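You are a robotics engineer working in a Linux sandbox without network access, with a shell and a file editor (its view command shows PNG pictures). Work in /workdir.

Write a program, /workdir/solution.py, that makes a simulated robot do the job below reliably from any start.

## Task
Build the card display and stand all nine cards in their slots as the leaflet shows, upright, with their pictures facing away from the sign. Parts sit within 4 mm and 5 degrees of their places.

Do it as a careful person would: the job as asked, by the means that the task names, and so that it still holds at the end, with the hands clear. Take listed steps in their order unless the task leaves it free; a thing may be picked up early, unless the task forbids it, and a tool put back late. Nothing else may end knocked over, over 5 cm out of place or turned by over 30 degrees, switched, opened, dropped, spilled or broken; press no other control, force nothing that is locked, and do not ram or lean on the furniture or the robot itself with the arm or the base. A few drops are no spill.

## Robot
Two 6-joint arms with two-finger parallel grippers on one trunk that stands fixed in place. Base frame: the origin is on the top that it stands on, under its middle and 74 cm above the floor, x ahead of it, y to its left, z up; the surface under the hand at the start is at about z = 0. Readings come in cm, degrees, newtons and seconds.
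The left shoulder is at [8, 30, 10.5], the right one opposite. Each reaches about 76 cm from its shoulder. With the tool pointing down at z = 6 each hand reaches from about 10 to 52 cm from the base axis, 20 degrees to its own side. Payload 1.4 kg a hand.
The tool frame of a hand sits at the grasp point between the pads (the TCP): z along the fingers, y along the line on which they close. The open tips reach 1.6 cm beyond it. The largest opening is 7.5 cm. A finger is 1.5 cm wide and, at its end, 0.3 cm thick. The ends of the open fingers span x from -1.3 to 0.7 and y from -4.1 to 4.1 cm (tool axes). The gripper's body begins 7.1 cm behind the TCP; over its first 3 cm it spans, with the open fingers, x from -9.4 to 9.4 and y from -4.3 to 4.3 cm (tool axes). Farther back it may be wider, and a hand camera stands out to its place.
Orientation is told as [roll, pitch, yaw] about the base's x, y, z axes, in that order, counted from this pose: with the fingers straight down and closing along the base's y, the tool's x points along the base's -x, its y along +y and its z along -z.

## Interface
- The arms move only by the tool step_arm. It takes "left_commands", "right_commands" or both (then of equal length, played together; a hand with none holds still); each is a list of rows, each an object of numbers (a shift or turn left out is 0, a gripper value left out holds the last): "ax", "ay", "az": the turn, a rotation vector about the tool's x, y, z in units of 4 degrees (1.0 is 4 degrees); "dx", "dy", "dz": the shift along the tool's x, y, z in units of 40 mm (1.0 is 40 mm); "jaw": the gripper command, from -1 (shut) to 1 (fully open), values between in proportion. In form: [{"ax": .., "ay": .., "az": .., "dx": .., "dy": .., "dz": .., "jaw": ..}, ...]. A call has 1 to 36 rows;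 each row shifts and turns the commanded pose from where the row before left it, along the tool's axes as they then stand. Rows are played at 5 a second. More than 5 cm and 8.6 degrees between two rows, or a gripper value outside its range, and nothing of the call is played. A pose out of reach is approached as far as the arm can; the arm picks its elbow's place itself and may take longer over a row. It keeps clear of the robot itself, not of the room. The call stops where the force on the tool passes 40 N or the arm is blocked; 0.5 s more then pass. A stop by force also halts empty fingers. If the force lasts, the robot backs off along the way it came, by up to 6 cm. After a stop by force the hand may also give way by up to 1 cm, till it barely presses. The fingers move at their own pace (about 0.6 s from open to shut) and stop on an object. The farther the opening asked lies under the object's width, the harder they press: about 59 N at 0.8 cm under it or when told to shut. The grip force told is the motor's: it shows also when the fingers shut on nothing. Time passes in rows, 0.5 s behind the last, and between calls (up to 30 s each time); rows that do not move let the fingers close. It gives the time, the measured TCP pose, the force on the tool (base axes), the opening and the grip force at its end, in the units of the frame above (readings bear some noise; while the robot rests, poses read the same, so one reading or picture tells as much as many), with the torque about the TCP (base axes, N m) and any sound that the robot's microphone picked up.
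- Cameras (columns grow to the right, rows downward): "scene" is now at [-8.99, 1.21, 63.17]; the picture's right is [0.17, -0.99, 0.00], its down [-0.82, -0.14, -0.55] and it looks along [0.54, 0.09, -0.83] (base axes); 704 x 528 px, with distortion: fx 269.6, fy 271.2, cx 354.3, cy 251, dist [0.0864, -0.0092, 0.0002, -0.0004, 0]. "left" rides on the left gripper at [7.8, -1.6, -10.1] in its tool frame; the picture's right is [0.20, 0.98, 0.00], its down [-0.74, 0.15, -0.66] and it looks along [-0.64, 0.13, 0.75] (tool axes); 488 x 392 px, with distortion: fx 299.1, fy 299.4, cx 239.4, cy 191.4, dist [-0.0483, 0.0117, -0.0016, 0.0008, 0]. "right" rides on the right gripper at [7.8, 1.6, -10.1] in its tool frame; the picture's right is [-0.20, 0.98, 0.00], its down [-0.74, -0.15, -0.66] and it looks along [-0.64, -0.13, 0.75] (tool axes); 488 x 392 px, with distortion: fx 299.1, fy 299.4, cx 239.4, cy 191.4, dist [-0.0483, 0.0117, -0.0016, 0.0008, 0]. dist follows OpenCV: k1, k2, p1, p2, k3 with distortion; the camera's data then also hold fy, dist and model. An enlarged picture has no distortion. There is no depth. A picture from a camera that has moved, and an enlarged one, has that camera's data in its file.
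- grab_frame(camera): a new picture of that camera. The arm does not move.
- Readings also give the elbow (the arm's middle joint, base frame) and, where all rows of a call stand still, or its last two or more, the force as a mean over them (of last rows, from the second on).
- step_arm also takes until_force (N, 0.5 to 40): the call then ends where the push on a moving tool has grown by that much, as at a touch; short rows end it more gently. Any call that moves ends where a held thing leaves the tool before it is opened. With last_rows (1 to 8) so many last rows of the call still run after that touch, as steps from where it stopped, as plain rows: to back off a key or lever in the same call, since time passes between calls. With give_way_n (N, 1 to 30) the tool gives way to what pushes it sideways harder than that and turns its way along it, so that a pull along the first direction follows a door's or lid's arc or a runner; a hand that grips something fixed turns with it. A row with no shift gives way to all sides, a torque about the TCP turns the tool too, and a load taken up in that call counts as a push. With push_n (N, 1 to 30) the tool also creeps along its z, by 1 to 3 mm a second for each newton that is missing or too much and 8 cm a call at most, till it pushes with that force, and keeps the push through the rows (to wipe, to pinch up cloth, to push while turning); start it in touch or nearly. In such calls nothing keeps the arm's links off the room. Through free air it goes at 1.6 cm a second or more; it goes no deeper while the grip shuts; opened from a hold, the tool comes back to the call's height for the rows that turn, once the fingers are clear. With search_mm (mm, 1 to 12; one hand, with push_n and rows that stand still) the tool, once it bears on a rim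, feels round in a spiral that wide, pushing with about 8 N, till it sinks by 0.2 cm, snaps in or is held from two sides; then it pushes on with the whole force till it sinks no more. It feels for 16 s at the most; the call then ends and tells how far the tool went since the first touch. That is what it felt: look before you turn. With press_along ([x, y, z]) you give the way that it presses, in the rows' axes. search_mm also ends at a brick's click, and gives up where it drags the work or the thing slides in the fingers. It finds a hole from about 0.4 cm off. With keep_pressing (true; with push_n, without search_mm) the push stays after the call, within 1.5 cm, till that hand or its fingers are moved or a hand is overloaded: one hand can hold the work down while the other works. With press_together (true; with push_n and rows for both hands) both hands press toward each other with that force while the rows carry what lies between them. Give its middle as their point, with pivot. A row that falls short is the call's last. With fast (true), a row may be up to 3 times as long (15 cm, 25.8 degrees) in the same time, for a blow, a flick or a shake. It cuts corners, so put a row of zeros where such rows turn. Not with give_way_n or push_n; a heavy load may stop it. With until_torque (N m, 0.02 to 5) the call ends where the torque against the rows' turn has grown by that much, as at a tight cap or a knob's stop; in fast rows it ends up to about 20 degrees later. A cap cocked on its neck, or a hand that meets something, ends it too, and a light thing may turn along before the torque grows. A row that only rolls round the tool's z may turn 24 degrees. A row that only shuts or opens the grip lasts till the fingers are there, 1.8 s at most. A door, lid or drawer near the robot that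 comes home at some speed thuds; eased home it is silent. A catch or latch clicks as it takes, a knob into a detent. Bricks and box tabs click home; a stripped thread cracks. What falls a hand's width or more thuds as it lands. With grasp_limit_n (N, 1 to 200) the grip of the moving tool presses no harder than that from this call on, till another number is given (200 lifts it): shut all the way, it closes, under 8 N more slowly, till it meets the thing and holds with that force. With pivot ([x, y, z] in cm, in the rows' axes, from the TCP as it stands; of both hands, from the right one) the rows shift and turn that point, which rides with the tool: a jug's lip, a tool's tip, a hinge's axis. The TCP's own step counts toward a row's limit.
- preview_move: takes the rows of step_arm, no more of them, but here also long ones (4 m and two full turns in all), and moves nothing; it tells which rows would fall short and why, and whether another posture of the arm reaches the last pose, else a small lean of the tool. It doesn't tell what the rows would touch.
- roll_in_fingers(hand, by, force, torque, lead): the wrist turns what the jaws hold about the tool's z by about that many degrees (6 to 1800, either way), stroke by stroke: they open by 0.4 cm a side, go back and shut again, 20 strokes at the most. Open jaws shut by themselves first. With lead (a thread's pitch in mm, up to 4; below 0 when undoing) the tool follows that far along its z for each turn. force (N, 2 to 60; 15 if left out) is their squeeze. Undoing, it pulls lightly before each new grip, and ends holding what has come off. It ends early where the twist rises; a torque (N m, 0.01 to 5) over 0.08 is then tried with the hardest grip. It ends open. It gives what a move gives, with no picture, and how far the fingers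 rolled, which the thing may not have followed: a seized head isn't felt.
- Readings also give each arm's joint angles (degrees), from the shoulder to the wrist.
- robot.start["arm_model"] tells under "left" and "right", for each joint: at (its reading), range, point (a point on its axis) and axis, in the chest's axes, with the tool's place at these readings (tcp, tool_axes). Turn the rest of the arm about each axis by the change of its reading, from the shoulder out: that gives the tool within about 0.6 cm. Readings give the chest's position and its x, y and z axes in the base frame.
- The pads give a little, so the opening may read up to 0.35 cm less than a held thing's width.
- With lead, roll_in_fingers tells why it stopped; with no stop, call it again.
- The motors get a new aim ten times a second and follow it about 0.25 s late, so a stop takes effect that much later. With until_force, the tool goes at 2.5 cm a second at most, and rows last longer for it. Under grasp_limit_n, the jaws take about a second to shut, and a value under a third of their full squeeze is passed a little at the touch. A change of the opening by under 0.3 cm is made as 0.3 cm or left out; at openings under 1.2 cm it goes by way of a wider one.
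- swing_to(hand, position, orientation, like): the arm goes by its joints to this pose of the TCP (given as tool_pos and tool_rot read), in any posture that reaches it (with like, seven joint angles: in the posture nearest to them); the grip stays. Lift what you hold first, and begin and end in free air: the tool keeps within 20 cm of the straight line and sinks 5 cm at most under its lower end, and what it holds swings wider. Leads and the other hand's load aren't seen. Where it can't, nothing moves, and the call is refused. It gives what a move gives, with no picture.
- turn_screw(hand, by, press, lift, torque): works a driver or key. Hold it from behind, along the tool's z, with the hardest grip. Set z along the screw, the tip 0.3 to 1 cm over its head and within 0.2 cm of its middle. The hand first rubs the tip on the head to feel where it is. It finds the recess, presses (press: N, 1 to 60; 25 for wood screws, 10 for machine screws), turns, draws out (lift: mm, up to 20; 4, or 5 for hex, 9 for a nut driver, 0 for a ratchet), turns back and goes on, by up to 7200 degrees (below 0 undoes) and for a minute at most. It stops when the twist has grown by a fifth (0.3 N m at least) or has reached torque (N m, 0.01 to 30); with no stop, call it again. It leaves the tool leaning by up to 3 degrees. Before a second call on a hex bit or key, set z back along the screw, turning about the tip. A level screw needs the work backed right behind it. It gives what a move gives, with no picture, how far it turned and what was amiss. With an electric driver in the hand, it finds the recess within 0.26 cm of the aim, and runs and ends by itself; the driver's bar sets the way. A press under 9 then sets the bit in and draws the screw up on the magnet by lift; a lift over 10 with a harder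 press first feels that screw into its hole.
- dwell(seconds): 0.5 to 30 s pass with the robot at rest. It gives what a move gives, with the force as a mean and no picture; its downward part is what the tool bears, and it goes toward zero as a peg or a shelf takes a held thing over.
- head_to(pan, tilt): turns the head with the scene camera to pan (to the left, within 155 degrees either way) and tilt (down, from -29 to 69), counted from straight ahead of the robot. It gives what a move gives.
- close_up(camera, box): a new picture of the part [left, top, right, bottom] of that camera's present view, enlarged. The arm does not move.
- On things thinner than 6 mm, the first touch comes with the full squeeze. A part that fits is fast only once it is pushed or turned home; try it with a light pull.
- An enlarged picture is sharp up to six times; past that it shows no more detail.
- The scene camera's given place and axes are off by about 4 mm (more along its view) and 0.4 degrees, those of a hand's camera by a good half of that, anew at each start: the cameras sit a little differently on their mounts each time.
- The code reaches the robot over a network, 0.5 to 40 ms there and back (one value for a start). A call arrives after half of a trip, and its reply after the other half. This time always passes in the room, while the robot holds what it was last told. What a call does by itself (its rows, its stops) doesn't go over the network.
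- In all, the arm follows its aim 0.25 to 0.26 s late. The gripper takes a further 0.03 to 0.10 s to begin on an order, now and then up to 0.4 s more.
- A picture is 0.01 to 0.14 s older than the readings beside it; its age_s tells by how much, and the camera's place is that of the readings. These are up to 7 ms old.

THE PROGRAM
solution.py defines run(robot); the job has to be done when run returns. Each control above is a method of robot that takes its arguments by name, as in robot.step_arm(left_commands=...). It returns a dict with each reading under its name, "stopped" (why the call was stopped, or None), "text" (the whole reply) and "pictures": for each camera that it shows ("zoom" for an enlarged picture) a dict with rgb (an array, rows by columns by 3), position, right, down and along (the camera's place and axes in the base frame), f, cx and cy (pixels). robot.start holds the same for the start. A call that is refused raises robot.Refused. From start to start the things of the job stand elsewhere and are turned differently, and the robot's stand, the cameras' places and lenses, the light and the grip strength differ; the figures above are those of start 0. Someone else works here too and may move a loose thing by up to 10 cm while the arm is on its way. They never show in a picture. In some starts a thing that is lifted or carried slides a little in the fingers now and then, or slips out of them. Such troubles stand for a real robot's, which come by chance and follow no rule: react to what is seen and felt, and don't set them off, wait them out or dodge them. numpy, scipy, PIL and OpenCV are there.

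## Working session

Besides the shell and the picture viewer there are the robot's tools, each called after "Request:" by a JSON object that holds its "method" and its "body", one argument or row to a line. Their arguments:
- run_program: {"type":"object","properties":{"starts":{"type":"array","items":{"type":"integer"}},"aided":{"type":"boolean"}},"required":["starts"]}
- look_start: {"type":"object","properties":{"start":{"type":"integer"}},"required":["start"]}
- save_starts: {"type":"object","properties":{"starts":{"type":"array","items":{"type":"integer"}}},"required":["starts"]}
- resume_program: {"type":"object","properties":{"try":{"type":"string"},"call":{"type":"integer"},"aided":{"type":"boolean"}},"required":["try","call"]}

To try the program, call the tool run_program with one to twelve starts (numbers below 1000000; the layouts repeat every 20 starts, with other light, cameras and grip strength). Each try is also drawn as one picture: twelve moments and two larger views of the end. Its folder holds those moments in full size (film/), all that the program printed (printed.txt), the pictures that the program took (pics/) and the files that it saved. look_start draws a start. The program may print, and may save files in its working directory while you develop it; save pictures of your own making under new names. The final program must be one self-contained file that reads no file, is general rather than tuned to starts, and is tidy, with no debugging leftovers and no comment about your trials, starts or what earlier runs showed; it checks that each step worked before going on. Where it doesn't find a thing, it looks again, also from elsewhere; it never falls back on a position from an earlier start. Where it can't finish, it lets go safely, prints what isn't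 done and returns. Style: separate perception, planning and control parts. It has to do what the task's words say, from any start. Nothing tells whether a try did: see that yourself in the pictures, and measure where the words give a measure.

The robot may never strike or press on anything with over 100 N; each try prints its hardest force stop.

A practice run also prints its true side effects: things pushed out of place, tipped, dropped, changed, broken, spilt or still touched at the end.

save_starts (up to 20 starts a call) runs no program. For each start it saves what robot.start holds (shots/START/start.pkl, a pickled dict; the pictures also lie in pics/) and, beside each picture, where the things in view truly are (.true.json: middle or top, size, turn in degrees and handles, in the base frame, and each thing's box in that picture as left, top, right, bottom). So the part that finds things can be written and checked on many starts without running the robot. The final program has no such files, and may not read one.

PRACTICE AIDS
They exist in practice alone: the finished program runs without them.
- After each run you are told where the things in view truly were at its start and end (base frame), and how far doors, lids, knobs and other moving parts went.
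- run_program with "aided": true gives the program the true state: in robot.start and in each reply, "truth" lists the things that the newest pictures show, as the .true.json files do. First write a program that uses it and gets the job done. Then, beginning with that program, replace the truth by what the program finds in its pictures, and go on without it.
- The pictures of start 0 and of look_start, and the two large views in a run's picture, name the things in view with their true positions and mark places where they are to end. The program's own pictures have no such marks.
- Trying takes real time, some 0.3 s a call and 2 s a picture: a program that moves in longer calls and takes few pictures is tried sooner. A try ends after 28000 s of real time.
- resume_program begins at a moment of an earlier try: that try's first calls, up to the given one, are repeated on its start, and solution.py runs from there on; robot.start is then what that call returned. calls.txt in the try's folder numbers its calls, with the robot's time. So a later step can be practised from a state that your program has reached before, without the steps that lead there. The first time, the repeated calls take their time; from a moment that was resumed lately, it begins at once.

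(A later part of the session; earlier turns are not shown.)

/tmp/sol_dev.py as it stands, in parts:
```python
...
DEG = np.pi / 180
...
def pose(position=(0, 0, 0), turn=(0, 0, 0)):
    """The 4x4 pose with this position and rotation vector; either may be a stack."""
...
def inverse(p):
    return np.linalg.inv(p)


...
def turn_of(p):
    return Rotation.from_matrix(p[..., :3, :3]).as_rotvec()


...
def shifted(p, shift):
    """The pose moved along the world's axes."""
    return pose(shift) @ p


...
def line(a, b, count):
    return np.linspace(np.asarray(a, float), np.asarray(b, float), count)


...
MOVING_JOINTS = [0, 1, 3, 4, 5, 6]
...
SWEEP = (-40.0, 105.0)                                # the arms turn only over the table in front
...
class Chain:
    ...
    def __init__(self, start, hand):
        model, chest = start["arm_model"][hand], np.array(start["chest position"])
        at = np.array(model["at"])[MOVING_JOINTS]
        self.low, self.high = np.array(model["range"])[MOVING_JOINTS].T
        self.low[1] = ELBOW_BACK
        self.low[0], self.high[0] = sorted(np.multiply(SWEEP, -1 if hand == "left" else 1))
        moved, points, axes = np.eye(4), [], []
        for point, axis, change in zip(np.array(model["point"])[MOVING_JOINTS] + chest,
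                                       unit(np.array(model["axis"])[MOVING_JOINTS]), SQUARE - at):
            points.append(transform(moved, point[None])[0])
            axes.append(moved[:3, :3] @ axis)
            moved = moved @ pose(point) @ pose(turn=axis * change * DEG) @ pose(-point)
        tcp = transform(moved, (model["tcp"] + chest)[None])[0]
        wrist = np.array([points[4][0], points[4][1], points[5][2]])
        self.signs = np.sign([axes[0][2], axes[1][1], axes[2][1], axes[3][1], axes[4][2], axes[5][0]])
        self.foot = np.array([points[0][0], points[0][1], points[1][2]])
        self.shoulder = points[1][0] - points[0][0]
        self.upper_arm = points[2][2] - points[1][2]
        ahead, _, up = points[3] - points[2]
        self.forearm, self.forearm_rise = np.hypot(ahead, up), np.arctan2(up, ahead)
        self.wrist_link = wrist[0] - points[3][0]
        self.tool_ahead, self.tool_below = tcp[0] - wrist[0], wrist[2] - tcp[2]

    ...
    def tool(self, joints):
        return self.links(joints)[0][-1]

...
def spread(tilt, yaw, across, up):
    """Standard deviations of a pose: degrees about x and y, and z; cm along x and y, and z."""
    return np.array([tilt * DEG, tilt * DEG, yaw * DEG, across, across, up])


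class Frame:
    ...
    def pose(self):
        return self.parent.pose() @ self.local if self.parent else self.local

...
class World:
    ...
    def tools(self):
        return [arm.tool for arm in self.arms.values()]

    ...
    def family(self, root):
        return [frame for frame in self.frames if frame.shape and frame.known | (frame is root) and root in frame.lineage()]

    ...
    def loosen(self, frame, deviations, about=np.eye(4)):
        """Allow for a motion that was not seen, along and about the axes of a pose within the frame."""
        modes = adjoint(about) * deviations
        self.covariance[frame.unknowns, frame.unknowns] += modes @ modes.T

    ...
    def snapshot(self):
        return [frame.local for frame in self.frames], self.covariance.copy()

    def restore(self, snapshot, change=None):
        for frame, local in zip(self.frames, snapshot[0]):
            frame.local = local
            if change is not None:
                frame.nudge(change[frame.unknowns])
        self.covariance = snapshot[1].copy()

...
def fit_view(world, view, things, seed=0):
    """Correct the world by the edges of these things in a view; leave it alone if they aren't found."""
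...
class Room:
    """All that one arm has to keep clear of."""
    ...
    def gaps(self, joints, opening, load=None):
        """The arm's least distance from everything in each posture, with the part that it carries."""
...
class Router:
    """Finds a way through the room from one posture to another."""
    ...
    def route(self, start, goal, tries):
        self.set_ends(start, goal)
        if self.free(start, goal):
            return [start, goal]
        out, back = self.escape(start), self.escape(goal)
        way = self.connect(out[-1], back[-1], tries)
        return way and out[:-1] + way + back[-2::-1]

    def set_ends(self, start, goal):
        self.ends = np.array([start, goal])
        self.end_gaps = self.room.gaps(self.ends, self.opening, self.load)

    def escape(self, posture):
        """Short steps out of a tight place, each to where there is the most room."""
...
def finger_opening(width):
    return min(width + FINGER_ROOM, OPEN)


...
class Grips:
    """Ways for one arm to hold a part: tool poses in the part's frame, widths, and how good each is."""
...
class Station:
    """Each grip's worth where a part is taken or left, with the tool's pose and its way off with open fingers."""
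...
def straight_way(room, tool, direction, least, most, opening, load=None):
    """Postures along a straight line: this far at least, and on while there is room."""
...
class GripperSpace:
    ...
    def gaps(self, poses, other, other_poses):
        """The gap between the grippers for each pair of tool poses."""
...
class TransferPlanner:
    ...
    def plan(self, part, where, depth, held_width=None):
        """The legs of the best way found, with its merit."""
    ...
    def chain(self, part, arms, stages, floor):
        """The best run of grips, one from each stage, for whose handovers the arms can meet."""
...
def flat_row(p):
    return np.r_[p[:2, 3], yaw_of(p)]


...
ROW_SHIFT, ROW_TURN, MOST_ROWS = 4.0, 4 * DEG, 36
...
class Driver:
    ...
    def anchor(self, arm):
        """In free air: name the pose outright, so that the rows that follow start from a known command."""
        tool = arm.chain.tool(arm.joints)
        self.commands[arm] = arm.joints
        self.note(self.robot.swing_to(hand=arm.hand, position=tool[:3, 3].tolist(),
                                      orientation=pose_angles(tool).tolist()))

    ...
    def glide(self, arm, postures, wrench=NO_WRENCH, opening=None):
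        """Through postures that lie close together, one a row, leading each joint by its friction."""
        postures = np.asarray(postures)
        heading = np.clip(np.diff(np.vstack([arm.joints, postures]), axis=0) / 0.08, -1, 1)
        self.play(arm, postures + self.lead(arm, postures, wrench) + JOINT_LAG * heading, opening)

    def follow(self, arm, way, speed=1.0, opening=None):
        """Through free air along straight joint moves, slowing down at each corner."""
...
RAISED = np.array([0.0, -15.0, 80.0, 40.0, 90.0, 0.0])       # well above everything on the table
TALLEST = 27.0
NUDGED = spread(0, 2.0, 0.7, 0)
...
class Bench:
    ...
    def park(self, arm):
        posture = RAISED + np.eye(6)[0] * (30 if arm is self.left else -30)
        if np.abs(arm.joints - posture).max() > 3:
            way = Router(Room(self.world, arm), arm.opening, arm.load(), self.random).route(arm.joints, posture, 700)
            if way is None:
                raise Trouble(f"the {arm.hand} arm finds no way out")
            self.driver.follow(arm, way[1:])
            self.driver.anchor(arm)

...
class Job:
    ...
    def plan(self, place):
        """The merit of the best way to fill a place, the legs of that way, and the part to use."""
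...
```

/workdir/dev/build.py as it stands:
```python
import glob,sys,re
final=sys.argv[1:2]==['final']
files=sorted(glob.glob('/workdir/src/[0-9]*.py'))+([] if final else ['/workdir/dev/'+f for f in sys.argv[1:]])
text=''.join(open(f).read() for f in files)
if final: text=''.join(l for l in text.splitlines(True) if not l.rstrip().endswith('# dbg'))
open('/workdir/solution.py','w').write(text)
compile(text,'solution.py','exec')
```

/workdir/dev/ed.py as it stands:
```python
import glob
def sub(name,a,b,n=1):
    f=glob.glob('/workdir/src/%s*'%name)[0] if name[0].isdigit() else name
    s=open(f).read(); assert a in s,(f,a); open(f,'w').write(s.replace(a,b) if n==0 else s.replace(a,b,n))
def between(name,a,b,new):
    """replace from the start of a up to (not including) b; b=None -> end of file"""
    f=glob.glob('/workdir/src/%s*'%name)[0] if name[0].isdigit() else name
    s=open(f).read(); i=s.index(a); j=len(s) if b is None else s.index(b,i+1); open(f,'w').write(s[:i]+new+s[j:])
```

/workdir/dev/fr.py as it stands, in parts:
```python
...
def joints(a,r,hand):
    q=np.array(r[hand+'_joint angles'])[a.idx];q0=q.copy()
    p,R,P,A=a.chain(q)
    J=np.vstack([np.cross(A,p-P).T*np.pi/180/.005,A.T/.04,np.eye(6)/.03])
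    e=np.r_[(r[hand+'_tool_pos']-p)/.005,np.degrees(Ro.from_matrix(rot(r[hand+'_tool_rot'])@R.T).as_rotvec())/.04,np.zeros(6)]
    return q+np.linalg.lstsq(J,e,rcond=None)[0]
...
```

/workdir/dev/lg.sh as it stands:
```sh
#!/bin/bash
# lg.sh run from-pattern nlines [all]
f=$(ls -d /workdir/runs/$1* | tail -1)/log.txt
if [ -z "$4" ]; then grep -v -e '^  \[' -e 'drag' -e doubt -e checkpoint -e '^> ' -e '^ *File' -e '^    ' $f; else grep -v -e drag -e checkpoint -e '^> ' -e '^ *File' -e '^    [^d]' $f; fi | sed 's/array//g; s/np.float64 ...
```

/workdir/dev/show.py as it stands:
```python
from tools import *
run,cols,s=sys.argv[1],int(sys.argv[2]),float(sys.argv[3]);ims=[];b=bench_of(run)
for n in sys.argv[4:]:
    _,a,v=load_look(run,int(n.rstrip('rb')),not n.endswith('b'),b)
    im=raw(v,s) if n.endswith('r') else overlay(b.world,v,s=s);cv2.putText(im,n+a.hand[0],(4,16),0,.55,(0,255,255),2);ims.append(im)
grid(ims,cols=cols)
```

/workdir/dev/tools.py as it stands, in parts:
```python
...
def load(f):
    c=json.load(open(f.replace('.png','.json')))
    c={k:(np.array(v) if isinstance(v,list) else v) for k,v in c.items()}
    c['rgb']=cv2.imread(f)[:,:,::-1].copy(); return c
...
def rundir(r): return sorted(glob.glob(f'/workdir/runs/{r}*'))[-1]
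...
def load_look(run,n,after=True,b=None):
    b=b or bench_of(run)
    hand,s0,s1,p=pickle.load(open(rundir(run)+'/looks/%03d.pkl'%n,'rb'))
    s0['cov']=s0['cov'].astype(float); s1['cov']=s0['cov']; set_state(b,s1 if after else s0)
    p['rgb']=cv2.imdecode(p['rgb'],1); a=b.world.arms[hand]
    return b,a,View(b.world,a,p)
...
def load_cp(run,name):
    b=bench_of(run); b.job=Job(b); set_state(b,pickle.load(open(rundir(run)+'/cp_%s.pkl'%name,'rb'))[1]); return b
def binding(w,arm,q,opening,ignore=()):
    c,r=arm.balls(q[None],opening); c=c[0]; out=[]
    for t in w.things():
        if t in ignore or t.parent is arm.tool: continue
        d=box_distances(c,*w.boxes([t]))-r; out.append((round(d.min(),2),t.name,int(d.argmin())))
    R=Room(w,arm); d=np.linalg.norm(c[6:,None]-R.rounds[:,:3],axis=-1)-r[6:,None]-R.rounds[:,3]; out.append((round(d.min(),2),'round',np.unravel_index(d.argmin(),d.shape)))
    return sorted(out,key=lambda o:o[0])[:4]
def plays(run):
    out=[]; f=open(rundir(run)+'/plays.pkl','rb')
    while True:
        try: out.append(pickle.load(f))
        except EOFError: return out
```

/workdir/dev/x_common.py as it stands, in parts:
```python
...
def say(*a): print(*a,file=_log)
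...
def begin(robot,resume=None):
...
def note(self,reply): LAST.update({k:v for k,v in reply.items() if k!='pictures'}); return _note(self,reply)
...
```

View /workdir/view/a.png

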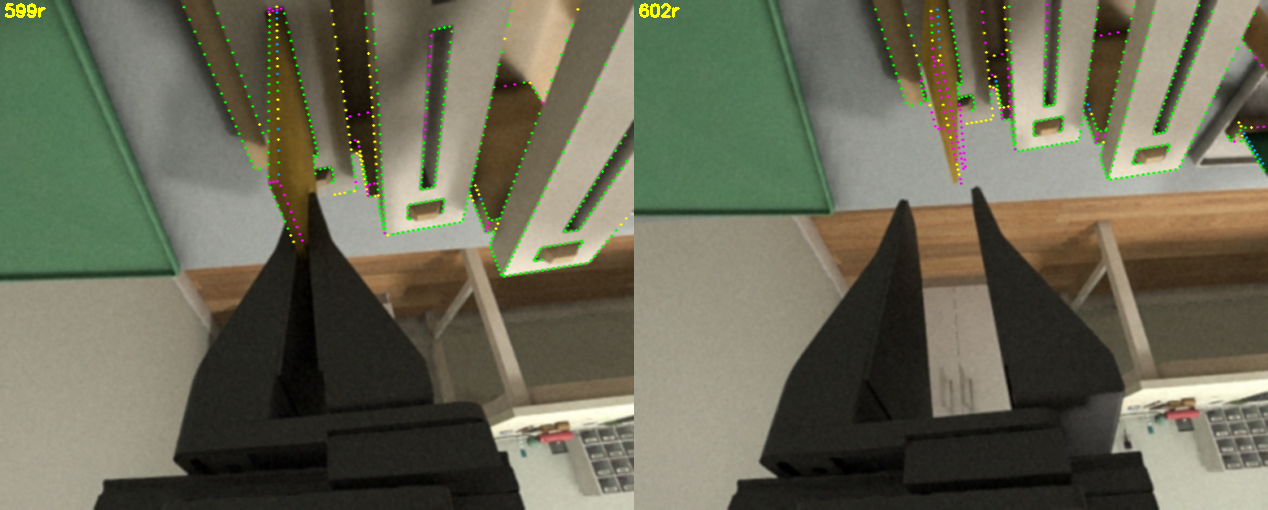

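```bash
cd /workdir/dev && cat > /tmp/t.py <<'E'
import sys; sys.path.insert(0,'/workdir/dev')
from tools import *
b=load_cp('033_start1','fill603'); w=b.world; a=b.right
b.left.joints=RAISED+np.eye(6)[0]*30
print([(t.name,flat_row(t.pose())/[1,1,DEG]) for t in b.fixtures])
j=b.job; place=[p for p in j.places if p.name=='blue card'][0]
m,legs,part=j.plan(place); leg=legs[0]
st=Station(Room(w,a,[part],other_arm=False),part.shape,part.pose(),part.depth,Grips(leg.grip[None],np.array([leg.width]),np.zeros(1)))
op=finger_opening(leg.width)
way=straight_way(Room(w,a,other_arm=False),st.tools[0],st.exits[0],4,9,op)
print(len(way),way[-1],binding(w,a,way[-1],op),st.tools[0][:3,3])
for k in range(3):
    R=Router(Room(w,a),op,None,b.random); t=time.time()
    R.set_ends(a.joints,way[-1]); print(R.end_gaps)
    e=R.escape(way[-1]); print([round(float(R.room.gaps(q[None],op)[0]),2) for q in e], e[-1], binding(w,a,e[-1],op))
    print(R.route(a.joints,way[-1],700) is not None,time.time()-t)
E
python3 /tmp/t.py; tail -32 ../runs/033_start1/log.txt | cut -c1-150 | grep -v '^    '
```

```text
[('base', array([ 40.16, -14.39,  53.93])), ('white tray', array([ 26.35,  16.53, 134.96])), ('green tray', array([  71.08,  -27.76, -140.54])), ('leaflet', array([ 57.05, -46.83, 128.45]))]
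plan blue card -1.22 [('right', array([0. , 0. , 7.3]), array([ 0.1 ,  0.  , -0.99]))]
9 [ 62.45  39.99  49.88  84.58  82.08 -73.09] [(np.float64(-1.89), 'round', (np.int64(9), np.int64(65))), (np.float64(0.96), 'sign', 45), (np.float64(1.45), 'blue card', 48), (np.float64(1.56), 'post', 45)] [30.65  8.36  7.93]
[ 2.1  -2.49]
[-2.49, -0.66, 0.06, 0.57, 0.68] [ 58.59  43.17  50.81  82.5   73.26 -65.7 ] [(np.float64(0.68), 'blue card', 57), (np.float64(0.74), 'post', 45), (np.float64(0.76), 'sign', 45), (np.float64(1.7), 'round', (np.int64(8), np.int64(65)))]
False 2.052800178527832
[ 2.1  -2.49]
[-2.49, -0.88, -0.13, 0.31, 0.62, 0.87, 0.93] [ 57.81  38.9   53.52  85.03  72.97 -54.06] [(np.float64(1.03), 'blue card', 47), (np.float64(1.05), 'orange card', 48), (np.float64(1.11), 'sign', 45), (np.float64(1.53), 'round', (np.int64(8), np.int64(82)))]
False 2.030225992202759
[ 2.1  -2.49]
[-2.49, -0.31, 0.53, 0.66, 0.78, 0.81] [ 58.83  41.86  52.94  80.9   69.56 -71.3 ] [(np.float64(0.81), 'blue card', 57), (np.float64(0.9), 'post', 45), (np.float64(1.45), 'sign', 45), (np.float64(1.52), 'round', (np.int64(9), np.int64(65)))]
False 2.0672361850738525
plan blue card -1.22 [('right', array([0. , 0. , 7.3]), array([ 0.1 ,  0.  , -0.99]))]
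> take t=78
  [614] look right z1.0 white tray 692/0.84
  approach right blue card way 9 moved [ 0.   -0.02 -0.  ] match 0.8561993098594773
  closed 0.16 of 0.24
  [622] look right z1.0 white tray 624/0.85 blue card 53/0.82
  in hand blue card 0.8156678564143631 [-0.18 -0.01 -0.24] [-0.14  0.38  0.55]
checkpoint take623 623
Traceback (most recent call last):
  File "solution.py", line 2532, in run
  File "solution.py", line 2415, in do
  File "solution.py", line 2404, in persist
  File "solution.py", line 2510, in g
  File "solution.py", line 2386, in fill
  File "solution.py", line 2204, in put_in
  File "solution.py", line 1940, in go
<run_path>.Trouble: the right arm finds no way

cpu 83.408281722 undone ['red card', 'blue card', 'green card', 'pink card', 'purple card', 'orange card', 'teal card', 'black card']
```

```bash
cd /workdir/dev && cat > /tmp/t.py <<'E'
import sys; sys.path.insert(0,'/workdir/dev')
from tools import *
b=load_cp('033_start1','fill603'); w=b.world
for a in (b.left,b.right):
    print(a.hand,a.chain.signs,a.chain.low,a.chain.high,a.chain.tool(RAISED+np.eye(6)[0]*30)[:3,3],a.chain.forearm_rise/DEG, a.chain.upper_arm,a.chain.forearm)
s=pickle.load(open(rundir('033_start1')+'/start.pkl','rb')); print(s['arm_model']['left']['range'],s['arm_model']['left']['axis'][0])
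for r in ('033_start4',):
    for p in plays(r):
        if 225<p['n']<256 and p['hand']=='right': print(p['n'],p['by'],p['q'],np.array(p['ja'])[MOVING_JOINTS]-p['q'],p['c'][-1]-p['q'],p['force'])
E
python3 /tmp/t.py; dev=1; /workdir/dev/lg.sh 033_start4 'placed left side' 40 all
```

```text
left [-1.  1.  1.  1.  1. -1.] [-105.  -32.    2.  -88.    2. -118.] [ 40. 118. 175.  88. 178. 118.] [37.96 11.56 41.31] 13.753156606815963 26.402230353811866 25.222410265225196
right [ 1.  1.  1.  1. -1.  1.] [ -40.  -32.    2.  -88.    2. -118.] [105. 118. 175.  88. 178. 118.] [ 37.96 -11.54  41.31] 13.764000264407315 26.3995770128286 25.222897708538582
[[-148.0, 173.0], [-88.0, 118.0], [0.0, 0.0], [2.0, 175.0], [-88.0, 88.0], [2.0, 178.0], [-118.0, 118.0]] [0.0, 0.0, -1.0]
226 glide<lower [ 65.92 -16.93 143.67  61.63 136.62 -74.  ] [-0.02  0.13 -0.07 -0.03 -0.02 -0.  ] [-0.02  0.34  0.3  -0.47  0.55 -0.17] [-2.2, 3.2, 2.7]
227 glide<lower [ 66.14 -17.02 143.79  61.08 136.44 -74.07] [ 0.06  0.02  0.01  0.02 -0.04 -0.03] [-0.05  0.15  0.63 -0.38 -2.35 -0.01] [0.8, -0.3, 2.5]
228 glide<lower [ 66.19 -16.71 144.65  59.24 135.28 -73.97] [ 0.01  0.11 -0.05 -0.04  0.02  0.07] [ 0.11  0.09  0.45  0.18 -4.76 -0.11] [2.8, -1.2, 0.7]
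229 glide<lower [ 66.04 -16.35 145.15  58.59 135.76 -73.76] [0.16 0.05 0.05 0.01 0.04 0.16] [ 0.32 -0.31  0.18 -0.25 -1.31 -0.3 ] [0.2, 1.0, 0.4]
230 glide<lower [ 66.01 -16.57 145.53  57.94 135.68 -73.9 ] [-0.01  0.07 -0.03 -0.04 -0.08  0.  ] [ 0.19  0.36  0.5  -0.43 -3.27  0.09] [-1.1, 2.2, 4.2]
231 relax<press_home [ 65.87 -16.89 145.39  58.72 136.04 -73.62] [ 0.03  0.09  0.01 -0.02 -0.04  0.12] [ 0.3  -0.09  0.15 -0.64  0.5  -0.44] [-0.7, 2.3, 1.1]
233 set_fingers<put_in [ 65.9  -16.87 145.41  58.58 135.95 -73.72] [-0.    0.17 -0.01 -0.08  0.05  0.02] [ 0.26 -0.12  0.13 -0.49  0.59 -0.33] [0.0, 0.0, 0.5]
234 glide<withdraw [ 84.57 -10.81 129.72  83.8  129.75 -50.63] [ 0.03  0.11 -0.02  0.    0.05  0.03] [ 0.11  0.34 -0.51  0.37 -0.55  0.13] [1.2, -1.8, -0.9]
236 checkpoint<g [ 84.6  -10.88 129.77  83.77 129.78 -50.7 ] [-0.    0.18 -0.07  0.03  0.02  0.1 ] [ 0.07  0.41 -0.55  0.4  -0.57  0.21] [0.3, -1.5, -1.0]
237 follow<go [ -4.61  53.88  25.09  69.28  74.08 -47.27] [ 0.01 -0.08  0.21 -0.18  0.02  0.07] [ 0.47  2.57 -0.21  6.35 -0.46  0.3 ] [-7.0, -1.3, -0.6]
241 follow<go [ 18.73   4.93  87.03  55.78 113.59   2.68] [ 0.07  0.07 -0.03  0.02  0.01  0.02] [ 0.34 -0.41  0.98 -1.4   0.5   0.43] [0.6, 0.4, 1.4]
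243 follow<go [ 25.12  13.77  79.15  60.51 115.25  39.09] [-0.02  0.03 -0.05 -0.01  0.05  0.01] [ 0.07  0.56 -0.48  0.04  0.11  0.23] [-1.5, -1.3, -0.7]
245 follow<go [-22.72   9.24  57.93  80.93  59.7   89.72] [ 0.02 -0.04  0.17 -0.13  0.1   0.08] [-0.45 -0.19 -0.3   0.31 -0.5   0.13] [1.6, 0.1, 0.7]
247 follow<go [ -4.17  56.34  32.94  69.    73.41 -47.1 ] [ 0.07  0.16 -0.34  0.2  -0.01 -0.  ] [ 0.31  0.22 -8.26  6.49  0.43 -0.3 ] [-32.3, 3.6, -15.0]
251 follow<go [ 14.03  13.05  69.07  58.82 102.07  36.17] [-0.03  0.05  0.03 -0.12 -0.07 -0.07] [ 0.09 -0.4   0.51 -0.24  0.24  0.23] [2.8, 0.5, 2.3]
253 follow<go [ -3.95  55.51  23.19  68.43  73.66 -47.31] [ 0.05  0.09 -0.19  0.07  0.04  0.11] [-0.18  1.09  1.44  7.59 -0.24 -0.26] [-8.3, 0.0, 0.1]
placed left side 0.78 [-0.01 0.01 0.06] [0.1 0.3 -0.1]
plan front shelf -1.76 [('right', ([-3.5 , 0. , 2.25]), ([0.41, 0. , -0.91]))]
 [238] look right z1.0 green tray 475/0.12X
TROUBLE Astray the shelf is not where it should be
 [242] look right z1.0 base 47/0.16X green tray 500/0.10X
 [244] look right z1.0 base 15/1.00 green tray 395/0.63
 [246] look right z1.0 base 182/0.91 green tray 475/0.75
plan front shelf -1.76 [('right', ([-3.5 , 0. , 2.25]), ([0.41, 0. , -0.91]))]
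 [248] look right z1.0 green tray 496/0.14X
TROUBLE Astray the shelf is not where it should be
 [252] look right z1.0 green tray 591/0.76
plan front shelf -1.76 [('right', ([-3.5 , 0. , 2.25]), ([0.41, 0. , -0.91]))]
 [254] look right z1.0 green tray 465/0.09X
TROUBLE Astray the shelf is not where it should be
 [258] look right z1.0 base 84/0.09X green tray 468/0.12X
 [260] look right z1.0 base 48/0.76 green tray 493/0.63
plan front shelf -1.66 [('right', ([-3.5 , 0. , 2.25]), ([0.59, 0. , -0.81]))]
 [262] look right z1.0 base 9/0.00X green tray 492/0.83
 doubt 0.26
 approach right shelf way 20 moved [-0.02 -0.01 0.01] match 0.72
Traceback (most recent call last):
<run_path>.Trouble: something is in the way at the shelf

cpu 37.36 undone ['front shelf', 'middle shelf', 'back shelf', 'left post', 'right post', 'sign', 'red card', 'blue card', 'yellow card', 'green card', 'pink ca
```

```bash
cd /workdir/dev && python3 - <<'E'
from ed import *
sub('30',"self.low[0], self.high[0] = sorted(np.multiply(SWEEP, -1 if hand == \"left\" else 1))","self.low[0], self.high[0] = SWEEP")
sub('70',"posture = RAISED + np.eye(6)[0] * (30 if arm is self.left else -30)\n        if np.abs(arm.joints - posture).max() > 3:\n            way = Router(Room(self.world, arm), arm.opening, arm.load(), self.random).route(arm.joints, posture, 700)",
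 "if np.abs(arm.joints - PARKED).max() > 3:\n            way = Router(Room(self.world, arm), arm.opening, arm.load(), self.random).route(arm.joints, PARKED, 700)")
sub('70',"TALLEST = 27.0","PARKED = RAISED - (25, 0, 0, 0, 0, 0)\nTALLEST = 27.0")
E
python3 show.py 033_start4 3 0.95 238 244 246 248 252 262; ls ../runs/033_start4/film; cat > /tmp/t.py <<'E'
import sys; sys.path.insert(0,'/workdir/dev')
from tools import *
b,a,v=load_look('033_start4',238); w=b.world
print([(t.name,flat_row(t.pose())/[1,1,DEG]) for t in b.fixtures],a.tool.pose()[:3,3],a.camera.pose()[:3,3],binding(w,a,a.joints,a.opening))
E
python3 /tmp/t.py
```

```text
00_0s.png
01_23s.png
02_52s.png
03_81s.png
04_114s.png
05_156s.png
06_188s.png
07_239s.png
08_284s.png
09_336s.png
10_427s.png
11_486s.png
[('base', array([ 41.21, -16.28,  50.39])), ('white tray', array([ 29.34,  17.49, 134.11])), ('green tray', array([  72.94,  -30.67, -139.04])), ('leaflet', array([ 54.92, -48.04, 138.73]))] [ 66.   -31.24  12.9 ] [ 55.69 -36.92  17.36] [(np.float64(5.89), 'side', 2), (np.float64(7.52), 'sign', 48), (np.float64(8.97), 'shelf', 48), (np.float64(9.46), 'leaflet', 4)]
```

View /workdir/view/a.png

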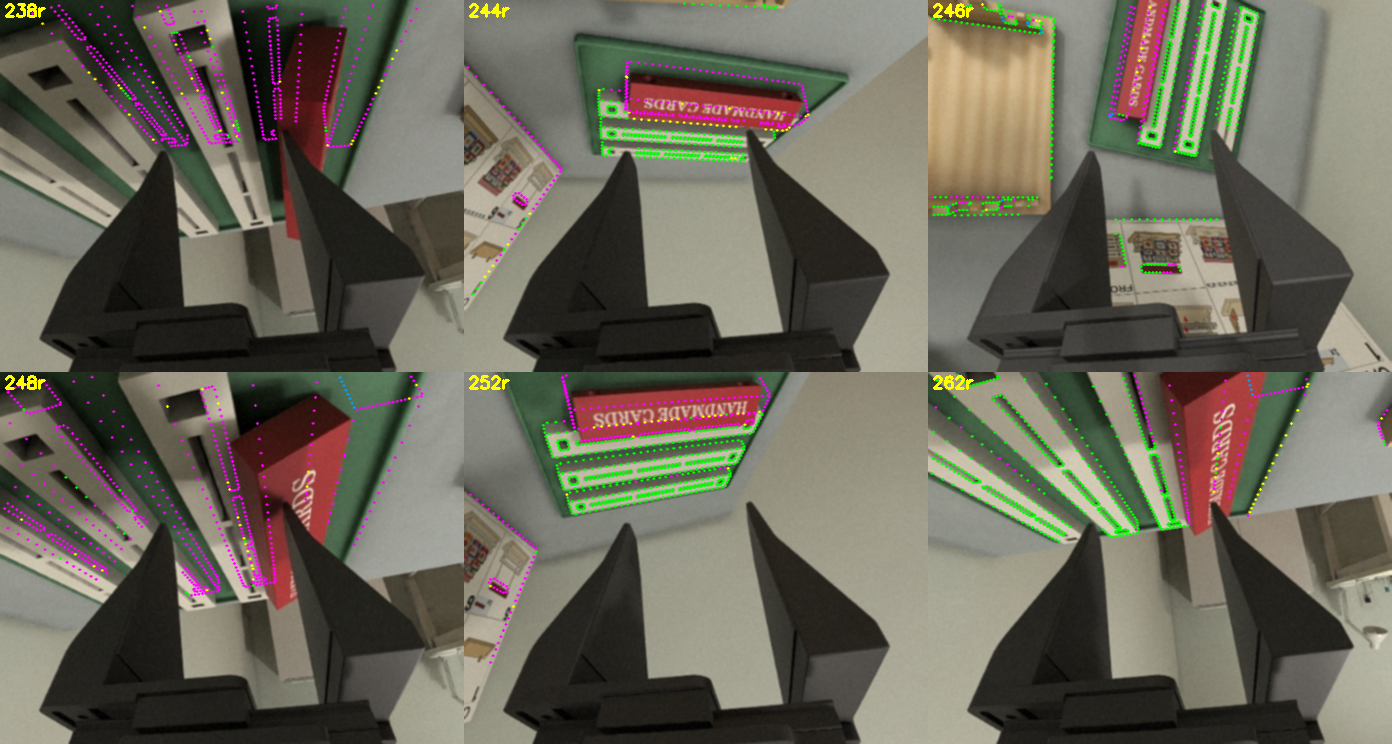

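```bash
cd /workdir/dev && cat > /tmp/t.py <<'E'
import sys; sys.path.insert(0,'/workdir/dev')
from tools import *
P={p['n']:p for p in plays('033_start4')}
for n in (238,248,254):
    b,a,v=load_look('033_start4',n,False); w=b.world
    print(n,'joints',a.joints,'play end',P[n-1]['q'],'zeros',a.zeros.local,a.mount.local[:3,3])
    print(P[n-1]['c'][-6:]); print(P[n-1]['text'][:400])
    t0=a.camera.pose(); best=[]
    for dz in (0,-3,-5,-7):
      for dx in (-3,0,3):
        s=w.snapshot()
        a.mount.local=shifted(a.mount.local,(dx,0,dz)); w.loosen(a.camera,spread(2,2,1,1))
        f=fit_view(w,v,w.family(b.green_tray)); d=a.camera.pose()@inverse(t0)
        best.append((f.overall,tuple(np.round((a.camera.pose()-t0)[:3,3],1)),tuple(np.round(turn_of(d)/DEG,1))))
        w.restore(s)
    print(max(best))
E
python3 /tmp/t.py; sed -n 236,240p ../runs/033_start4/calls.txt | cut -c1-200
```

```text
238 joints [ -4.63  53.6   25.86  68.79  74.13 -47.27] play end [ -4.61  53.88  25.09  69.28  74.08 -47.27] zeros [-0.95  0.66  0.37  5.42 -0.7   3.89] [ 6.2   2.12 -0.66]
[[ -0.72  53.48  29.06  76.13  75.92 -47.31]
 [ -2.49  54.82  26.97  75.97  74.8  -47.24]
 [ -3.6   55.66  25.66  75.88  74.1  -47.2 ]
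 [ -4.14  56.45  24.88  75.62  73.62 -46.97]
 [ -4.14  56.45  24.88  75.62  73.62 -46.97]
 [ -4.14  56.45  24.88  75.62  73.62 -46.97]]
clock: 427.2
left_tool_pos: [38.07, 11.52, 41.38]
left_tool_rot: [-0.9, -75.2, -29.4]
left_contact_force: [-0.8, 0.8, 0.1]
left_mean force: [0.35, -0.07, -0.18]
left_torque: [0.01, -0.05, 0.0]
left_width: 2.9
left_grasp_force: 0.1
left_joint angles: [29.7, -14.9, 0.0, 80.1, 39.7, 89.3, 0.1]
left_elbow: [1.81, 32.41, 35.99]
right_tool_pos: [62.41, -33.07, 14.42]
right_tool_rot: [-15.6, -31.9, 51.7]
(np.float64(0.3012696274899102), (np.float64(-3.0), np.float64(0.0), np.float64(-5.0)), (np.float64(0.0), np.float64(0.0), np.float64(0.0)))
248 joints [ -4.27  56.31  33.2   68.93  73.39 -47.18] play end [ -4.17  56.34  32.94  69.    73.41 -47.1 ] zeros [-0.94  0.67  0.34  5.44 -0.7   3.89] [ 6.17  2.13 -0.66]
[[ -4.54  54.76  25.91  75.86  73.22 -43.36]
 [ -4.25  55.47  25.42  75.78  73.43 -45.45]
 [ -4.07  55.91  25.12  75.73  73.56 -46.74]
 [ -3.86  56.56  24.69  75.49  73.84 -47.4 ]
 [ -3.86  56.56  24.69  75.49  73.84 -47.4 ]
 [ -3.86  56.56  24.69  75.49  73.84 -47.4 ]]
clock: 447.8
left_tool_pos: [38.07, 11.52, 41.38]
left_tool_rot: [-0.9, -75.2, -29.4]
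left_contact_force: [-0.6, 0.7, 0.1]
left_mean force: [0.05, -0.12, 0.16]
left_torque: [-0.01, -0.01, 0.02]
left_width: 2.9
left_grasp_force: 0.0
left_joint angles: [29.7, -14.9, 0.0, 80.1, 39.7, 89.3, 0.1]
left_elbow: [1.81, 32.41, 35.99]
right_tool_pos: [60.58, -32.29, 7.79]
right_tool_rot: [-5.8, -26.5, 47.5]

(np.float64(0.7046056058282613), (np.float64(-1.4), np.float64(0.0), np.float64(-1.1)), (np.float64(-0.1), np.float64(0.7), np.float64(-0.3)))
254 joints [ -4.03  55.21  23.74  68.    73.65 -47.3 ] play end [ -3.95  55.51  23.19  68.43  73.66 -47.31] zeros [-0.94  0.67  0.34  5.44 -0.7   3.89] [ 6.16  2.13 -0.66]
[[ -2.33  52.13  29.03  74.19  76.28 -39.65]
 [ -3.21  54.25  26.85  75.05  74.88 -43.77]
 [ -3.78  55.61  25.46  75.6   73.97 -46.42]
 [ -4.13  56.59  24.63  76.01  73.42 -47.57]
 [ -4.13  56.59  24.63  76.01  73.42 -47.57]
 [ -4.13  56.59  24.63  76.01  73.42 -47.57]]
clock: 459.2
left_tool_pos: [38.06, 11.51, 41.38]
left_tool_rot: [-0.9, -75.2, -29.4]
left_contact_force: [0.7, -0.3, 0.4]
left_mean force: [-0.25, 0.19, 0.31]
left_torque: [-0.01, 0.0, 0.0]
left_width: 2.9
left_grasp_force: 0.0
left_joint angles: [29.7, -14.9, 0.0, 80.1, 39.7, 89.3, 0.1]
left_elbow: [1.81, 32.41, 35.99]
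right_tool_pos: [63.26, -32.35, 14.13]
right_tool_rot: [-16.5, -32.8, 53.1]
r
(np.float64(0.2580829254700365), (np.float64(-3.0), np.float64(0.0), np.float64(-7.0)), (np.float64(-0.0), np.float64(0.0), np.float64(-0.0)))
236 420.6 s step_arm
237 427.2 s step_arm
238 427.3 s grab_frame
239 428.3 s swing_to
240 429.0 s swing_to
```

```bash
cd /workdir/dev && cat > x_reach.py <<'E'


def run(robot):
    b=begin(robot); d=b.driver
    for a in (b.right,b.left):
        d.follow(a,[RAISED]); d.anchor(a)
    for a in (b.right,b.left):
      for q in ([-5,30,60,50,90,0],[40,30,60,50,90,0]):
        q=np.array(q,float); d.follow(a,[q])
        for j3 in (45,40,35,30,27,24,21,18,15):
            t=q.copy(); t[2]=j3; t[1]=30+(60-j3)*.3
            step=inverse(a.chain.tool(d.commands[a]))@a.chain.tool(t)
            row=dict(zip(("dx","dy","dz","ax","ay","az"),map(float,np.r_[step[:3,3]/ROW_SHIFT,turn_of(step)/ROW_TURN])))
            r=robot.preview_move(**{a.hand+'_commands':[row]})
            if j3 in(45,15): say(r['text'][:300])
            try: d.glide(a,line(a.joints,t,8)[1:])
            except Stopped as e: say(e)
            q1=a.joints.copy(); d.note(robot.dwell(seconds=0.7))
            say(a.hand,j3,'miss',q1-t,'then',a.joints-q1,'F',LAST[a.hand+'_contact_force'],'short' in r['text'])
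            if np.abs(a.joints-q1).max()>1: break
        d.follow(a,[q]); d.follow(a,[RAISED]); d.anchor(a)
E
python3 build.py x_common.py x_reach.py
```

```text
(no output)
```

Request:
{"method": "run_program", "body": {
  "starts": [4,2]
}}

```text
start 4: the program crashed; ended at 149 s after 116 calls; force stops 0; side effects: none; picture: runs/034_start4/film.png
truly, at the start (base frame, cm): display base middle [45.9, -8.6, 2.5], turned 25.0 degrees; stepped side middle [22.6, 22.3, 6.2], turned 135.0 degrees; sign post middle [10.3, 9.4, 10.5], turned 135.0 degrees; stepped side middle [19.7, 25.1, 6.2], turned 135.0 degrees; sign post middle [10.5, 15.6, 10.5], turned 135.0 degrees; display sign middle [60.7, -23.0, 2.8], turned -138.0 degrees; card shelf middle [73.5, -37.3, 1.3], turned -138.0 degrees; red tree card middle [24.7, 15.1, 5.0], turned 135.0 degrees; blue star card middle [29.1, 7.0, 5.0], turned 135.0 degrees; yellow bauble card middle [17.1, 7.5, 5.0], turned 135.0 degrees; card shelf middle [69.1, -32.3, 1.3], turned -138.0 degrees; green heart card middle [36.7, 14.6, 5.0], turned 135.0 degrees; pink snowman card middle [28.6, 18.9, 5.0], turned 135.0 degrees; purple wreath card middle [32.9, 10.8, 5.0], turned 135.0 degrees; card shelf middle [64.7, -27.4, 1.3], turned -138.0 degrees; orange gift card middle [25.2, 3.2, 5.0], turned 135.0 degrees
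truly, at the end (base frame, cm): display base middle [45.9, -8.6, 2.5], turned 25.0 degrees; stepped side middle [22.6, 22.3, 6.2], turned 135.0 degrees; sign post middle [10.3, 9.4, 10.5], turned 135.0 degrees; stepped side middle [19.7, 25.1, 6.2], turned 135.0 degrees; sign post middle [10.5, 15.6, 10.5], turned 135.0 degrees; display sign middle [60.7, -23.0, 2.8], turned -138.0 degrees; card shelf middle [73.5, -37.3, 1.3], turned -138.0 degrees; red tree card middle [24.7, 15.1, 5.0], turned 135.0 degrees; blue star card middle [29.1, 7.0, 5.0], turned 135.0 degrees; yellow bauble card middle [17.1, 7.5, 5.0], turned 135.0 degrees; card shelf middle [69.1, -32.3, 1.3], turned -138.0 degrees; green heart card middle [36.7, 14.6, 5.0], turned 135.0 degrees; pink snowman card middle [28.6, 18.9, 5.0], turned 135.0 degrees; purple wreath card middle [32.9, 10.8, 5.0], turned 135.0 degrees; card shelf middle [64.7, -27.4, 1.3], turned -138.0 degrees; orange gift card middle [25.2, 3.2, 5.0], turned 135.0 degrees
  r = _umath_linalg.det(a, signature=signature)
Traceback (most recent call last):
  File "solution.py", line 2547, in run
    d.follow(a,[q]); d.follow(a,[RAISED]); d.anchor(a)
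    ~~~~~~~~^^^^^^^
  File "solution.py", line 1837, in follow
    np.linalg.norm(turn_of(steps), axis=1).max() / (5.3 * DEG))
                   ~~~~~~~^^^^^^^
  File "solution.py", line 65, in turn_of
    return Rotation.from_matrix(p[..., :3, :3]).as_rotvec()
           ~~~~~~~~~~~~~~~~~~~~^^^^^^^^^^^^^^^^
  File "scipy/spatial/transform/_rotation.pyx", line 1159, in scipy.spatial.transform._rotation.Rotation.from_matrix
numpy.linalg.LinAlgError: SVD did not converge

start 2: the program ran to its end; ended at 164 s after 122 calls; force stops 0; side effects: none; picture: runs/034_start2/film.png
truly, at the start (base frame, cm): display base middle [42.0, -10.4, 2.5], turned 139.0 degrees; stepped side middle [22.6, 22.3, 6.2], turned 135.0 degrees; sign post middle [10.3, 9.4, 10.5], turned 135.0 degrees; stepped side middle [19.7, 25.1, 6.2], turned 135.0 degrees; sign post middle [10.5, 15.6, 10.5], turned 135.0 degrees; display sign middle [61.3, -21.2, 2.8], turned -140.0 degrees; card shelf middle [73.7, -35.9, 1.3], turned -140.0 degrees; red tree card middle [24.7, 15.1, 5.0], turned 135.0 degrees; blue star card middle [29.1, 7.0, 5.0], turned 135.0 degrees; yellow bauble card middle [17.1, 7.5, 5.0], turned 135.0 degrees; card shelf middle [69.4, -30.8, 1.3], turned -140.0 degrees; green heart card middle [36.7, 14.6, 5.0], turned 135.0 degrees; pink snowman card middle [28.6, 18.9, 5.0], turned 135.0 degrees; purple wreath card middle [32.9, 10.8, 5.0], turned 135.0 degrees; card shelf middle [65.2, -25.8, 1.3], turned -140.0 degrees; orange gift card middle [25.2, 3.2, 5.0], turned 135.0 degrees
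truly, at the end (base frame, cm): display base middle [42.0, -10.4, 2.5], turned 139.0 degrees; stepped side middle [22.6, 22.3, 6.2], turned 135.0 degrees; sign post middle [10.3, 9.4, 10.5], turned 135.0 degrees; stepped side middle [19.7, 25.1, 6.2], turned 135.0 degrees; sign post middle [10.5, 15.6, 10.5], turned 135.0 degrees; display sign middle [61.3, -21.2, 2.8], turned -140.0 degrees; card shelf middle [73.7, -35.9, 1.3], turned -140.0 degrees; red tree card middle [24.7, 15.1, 5.0], turned 135.0 degrees; blue star card middle [29.1, 7.0, 5.0], turned 135.0 degrees; yellow bauble card middle [17.1, 7.5, 5.0], turned 135.0 degrees; card shelf middle [69.4, -30.8, 1.3], turned -140.0 degrees; green heart card middle [36.7, 14.6, 5.0], turned 135.0 degrees; pink snowman card middle [28.6, 18.9, 5.0], turned 135.0 degrees; purple wreath card middle [32.9, 10.8, 5.0], turned 135.0 degrees; card shelf middle [65.2, -25.8, 1.3], turned -140.0 degrees; orange gift card middle [25.2, 3.2, 5.0], turned 135.0 degrees
```

```bash
cd /workdir && cut -c1-200 runs/034_start4/log.txt | awk 'NR<=26 || NR>40' | head -60; echo; grep -v -i -e row -e '^$' runs/034_start2/log.txt | cut -c1-170 | awk '$2<=27'
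```

```text
every row is in reach
right 45 miss [-0.03 -0.11  0.25 -0.64 -0.22 -0.02] then [ 0.05  0.02 -0.06  0.04  0.21  0.09] F [-3.9, 1.0, -2.2] False
right 40 miss [ 0.01  0.32  0.07 -0.1  -0.11  0.07] then [ 0.01  0.02 -0.06  0.04  0.01  0.01] F [-1.3, 1.0, -1.4] False
right 35 miss [ 0.06 -0.08  0.89 -0.31 -0.02 -0.08] then [ 0.04 -0.    0.01 -0.    0.12  0.07] F [-1.9, 0.2, -1.8] False
right 30 miss [-0.06  0.54  0.15 -0.09 -0.15 -0.03] then [-0.01  0.07 -0.21  0.14 -0.01 -0.01] F [0.9, 0.8, 0.7] False
right 27 miss [-0.08  1.27 -1.64  1.07 -0.07 -0.04] then [ 0.   -0.06  0.15 -0.08  0.    0.  ] F [3.3, 0.7, 1.3] False
right 24 miss [-0.08  0.61  0.95  0.34  0.01  0.05] then [ 0.04 -0.62  1.26 -0.74  0.03  0.02] F [-4.0, -0.7, -4.7] False
every row is in reach
right 45 miss [-0.16 -0.54  0.93 -0.59  0.03  0.03] then [-0.01  0.06 -0.25  0.09 -0.09 -0.07] F [-2.8, -2.6, -2.2] False
right 40 miss [-0.08  0.01  0.7  -0.51  0.11  0.01] then [ 0.01  0.07 -0.17  0.1   0.01  0.01] F [-1.3, -2.0, -1.1] False
right 35 miss [-0.08  0.56 -0.51 -0.06  0.13 -0.04] then [-0.    0.08  0.38  0.04 -0.   -0.  ] F [2.2, 0.2, 0.7] False
right 30 miss [-0.11  0.82 -0.22 -0.01  0.1  -0.06] then [ 0.03  0.    0.41 -0.01  0.02  0.01] F [2.5, 2.5, 2.0] False
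right 27 miss [-0.08  0.39 -0.39  0.5  -0.08  0.01] then [ 0.01 -0.34  0.72 -0.48  0.01  0.  ] F [-1.6, -0.6, -2.0] False
right 24 miss [-0.11 -0.16  0.54 -0.48 -0.1  -0.04] then [ 0.01  0.02 -0.11 -0.01  0.01  0.  ] F [-2.1, -2.3, -2.3] False
right 21 miss [-0.1   0.35  1.64 -0.5  -0.   -0.  ] then [ 0.01 -0.94  0.71 -0.77  0.01  0.  ] F [-1.3, -0.6, -1.2] False
right 18 miss [-0.11 -1.12  1.78 -1.06 -0.   -0.04] then [ 0.01  0.02 -0.08  0.05  0.01  0.  ] F [-1.2, -0.8, -0.4] False
every row is in reach
right 15 miss [-0.15 -2.06  5.7  -2.74 -0.24 -0.05] then [ 0.01  0.02 -0.06  0.05  0.01  0.  ] F [0.0, -0.3, -0.7] False
every row is in reach
left 45 miss [-0.    0.68 -0.38 -0.1  -0.05 -0.13] then [-0.04  0.12 -0.16  0.14 -0.03 -0.02] F [1.2, -1.0, 0.8] False
left 40 miss [-0.05  0.82 -1.19  0.77 -0.1  -0.15] then [ 0.06 -0.06  0.15 -0.09  0.15  0.04] F [0.5, 0.7, 0.4] False
left 35 miss [ 0.    0.69 -0.38  0.09  0.12 -0.05] then [-0.03  0.09 -0.25  0.15 -0.11 -0.07] F [-1.6, -0.5, -0.8] False
left 30 miss [-0.07  0.98  0.25 -0.34 -0.26 -0.04] then [ 0.03  0.08 -0.27  0.09  0.02  0.01] F [-1.4, -0.1, -0.9] False
left 27 miss [-0.02 -0.    0.64 -0.44 -0.12 -0.01] then [ 0.04  0.1  -0.14  0.14  0.13  0.02] F [1.9, 0.3, 0.9] False
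left 24 miss [-0.03  0.5  -0.16  0.26 -0.12 -0.01] then [ 0.04  0.08 -0.18  0.1   0.13  0.02] F [-0.8, -0.6, -1.5] False
left 21 miss [ 0.08 -0.76  3.07 -1.91  0.07  0.03] then [ 0.01 -0.21  0.52 -0.21  0.01  0.  ] F [1.9, -0.4, 0.5] False

right 27 miss [ 0.06  0.35 -0.17 -0.28  0.06 -0.02] then [-0.1  -0.05  0.06 -0.01 -0.1   0.  ] F [-0.2, -0.1, -0.1] False
right 24 miss [-0.13  0.25 -0.18 -0.17 -0.11 -0.05] then [ 0.08  0.62 -0.99  0.77 -0.03  0.03] F [0.9, -0.3, 0.4] False
right 21 miss [-0.15  1.33 -3.55  1.42 -0.25 -0.02] then [ 0.03 -0.02  0.    0.02  0.12  0.05] F [-0.3, 0.6, 1.2] False
right 18 miss [-0.12  0.67 -2.05  1.09 -0.22 -0.01] then [ 0.01 -1.25  2.56 -1.41  0.01  0.  ] F [-0.7, 0.7, 0.5] False
right 27 miss [ 0.09  0.03 -0.27  0.44  0.07  0.09] then [-0.03  0.07 -0.13  0.06 -0.02 -0.01] F [-1.3, -1.5, -1.3] False
right 24 miss [ 0.02 -0.41  0.87 -0.55 -0.1   0.09] then [ 0.    0.14 -0.32  0.18  0.    0.  ] F [-1.3, -0.9, -1.1] False
right 21 miss [ 0.08 -0.74  0.94 -0.2  -0.04  0.07] then [-0.04 -0.34  0.52 -0.48 -0.03 -0.01] F [-2.2, -1.0, -0.6] False
right 18 miss [ 0.11 -1.06  0.99 -0.13  0.1   0.07] then [-0.    1.01 -2.08  1.17 -0.    0.  ] F [0.0, -1.6, 0.2] False
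left 27 miss [ 0.06 -0.55  2.25 -1.1  -0.03 -0.02] then [ 0.    0.31 -0.6   0.39  0.    0.  ] F [1.4, -0.8, 1.6] False
left 24 miss [ 0.12  0.6  -0.74  0.83  0.02  0.01] then [ 0.   -0.08  0.18 -0.1   0.    0.  ] F [0.6, -0.9, 0.6] False
left 21 miss [-0.03  0.79 -0.69  0.2  -0.13 -0.01] then [0. 0. 0. 0. 0. 0.] F [-0.1, -0.4, -0.4] False
left 18 miss [ 0.09  0.57 -0.38  0.22 -0.11 -0.  ] then [0. 0. 0. 0. 0. 0.] F [-0.5, 0.7, -0.3] False
left 15 miss [-0.04 -1.35  2.12 -1.27 -0.14 -0.01] then [0. 0. 0. 0. 0. 0.] F [-0.1, 0.4, 0.2] False
left 27 miss [ 0.06 -0.17  0.4  -0.03  0.03  0.12] then [ 0.   -0.01  0.07 -0.06  0.    0.  ] F [-1.8, 1.9, -1.1] False
left 24 miss [-0.12 -0.41  1.63 -0.72 -0.14  0.08] then [-0.04 -0.04  0.11 -0.07 -0.03 -0.02] F [-0.2, -0.1, 0.3] False
left 21 miss [ 0.01  0.31  1.65 -0.46 -0.01  0.09] then [-0.05  0.36 -0.71  0.45 -0.05 -0.02] F [0.4, -0.2, 0.9] False
left 18 miss [-0.05  0.27  0.02  0.41 -0.17  0.09] then [ 0.01  0.04 -0.1   0.07  0.01  0.  ] F [0.7, -0.8, -0.3] False
left 15 miss [ 0.04 -1.45  2.91 -1.56 -0.08  0.14] then [ 0.01  0.27 -0.6   0.33  0.01  0.  ] F [-0.6, -0.3, 0.6] False
```

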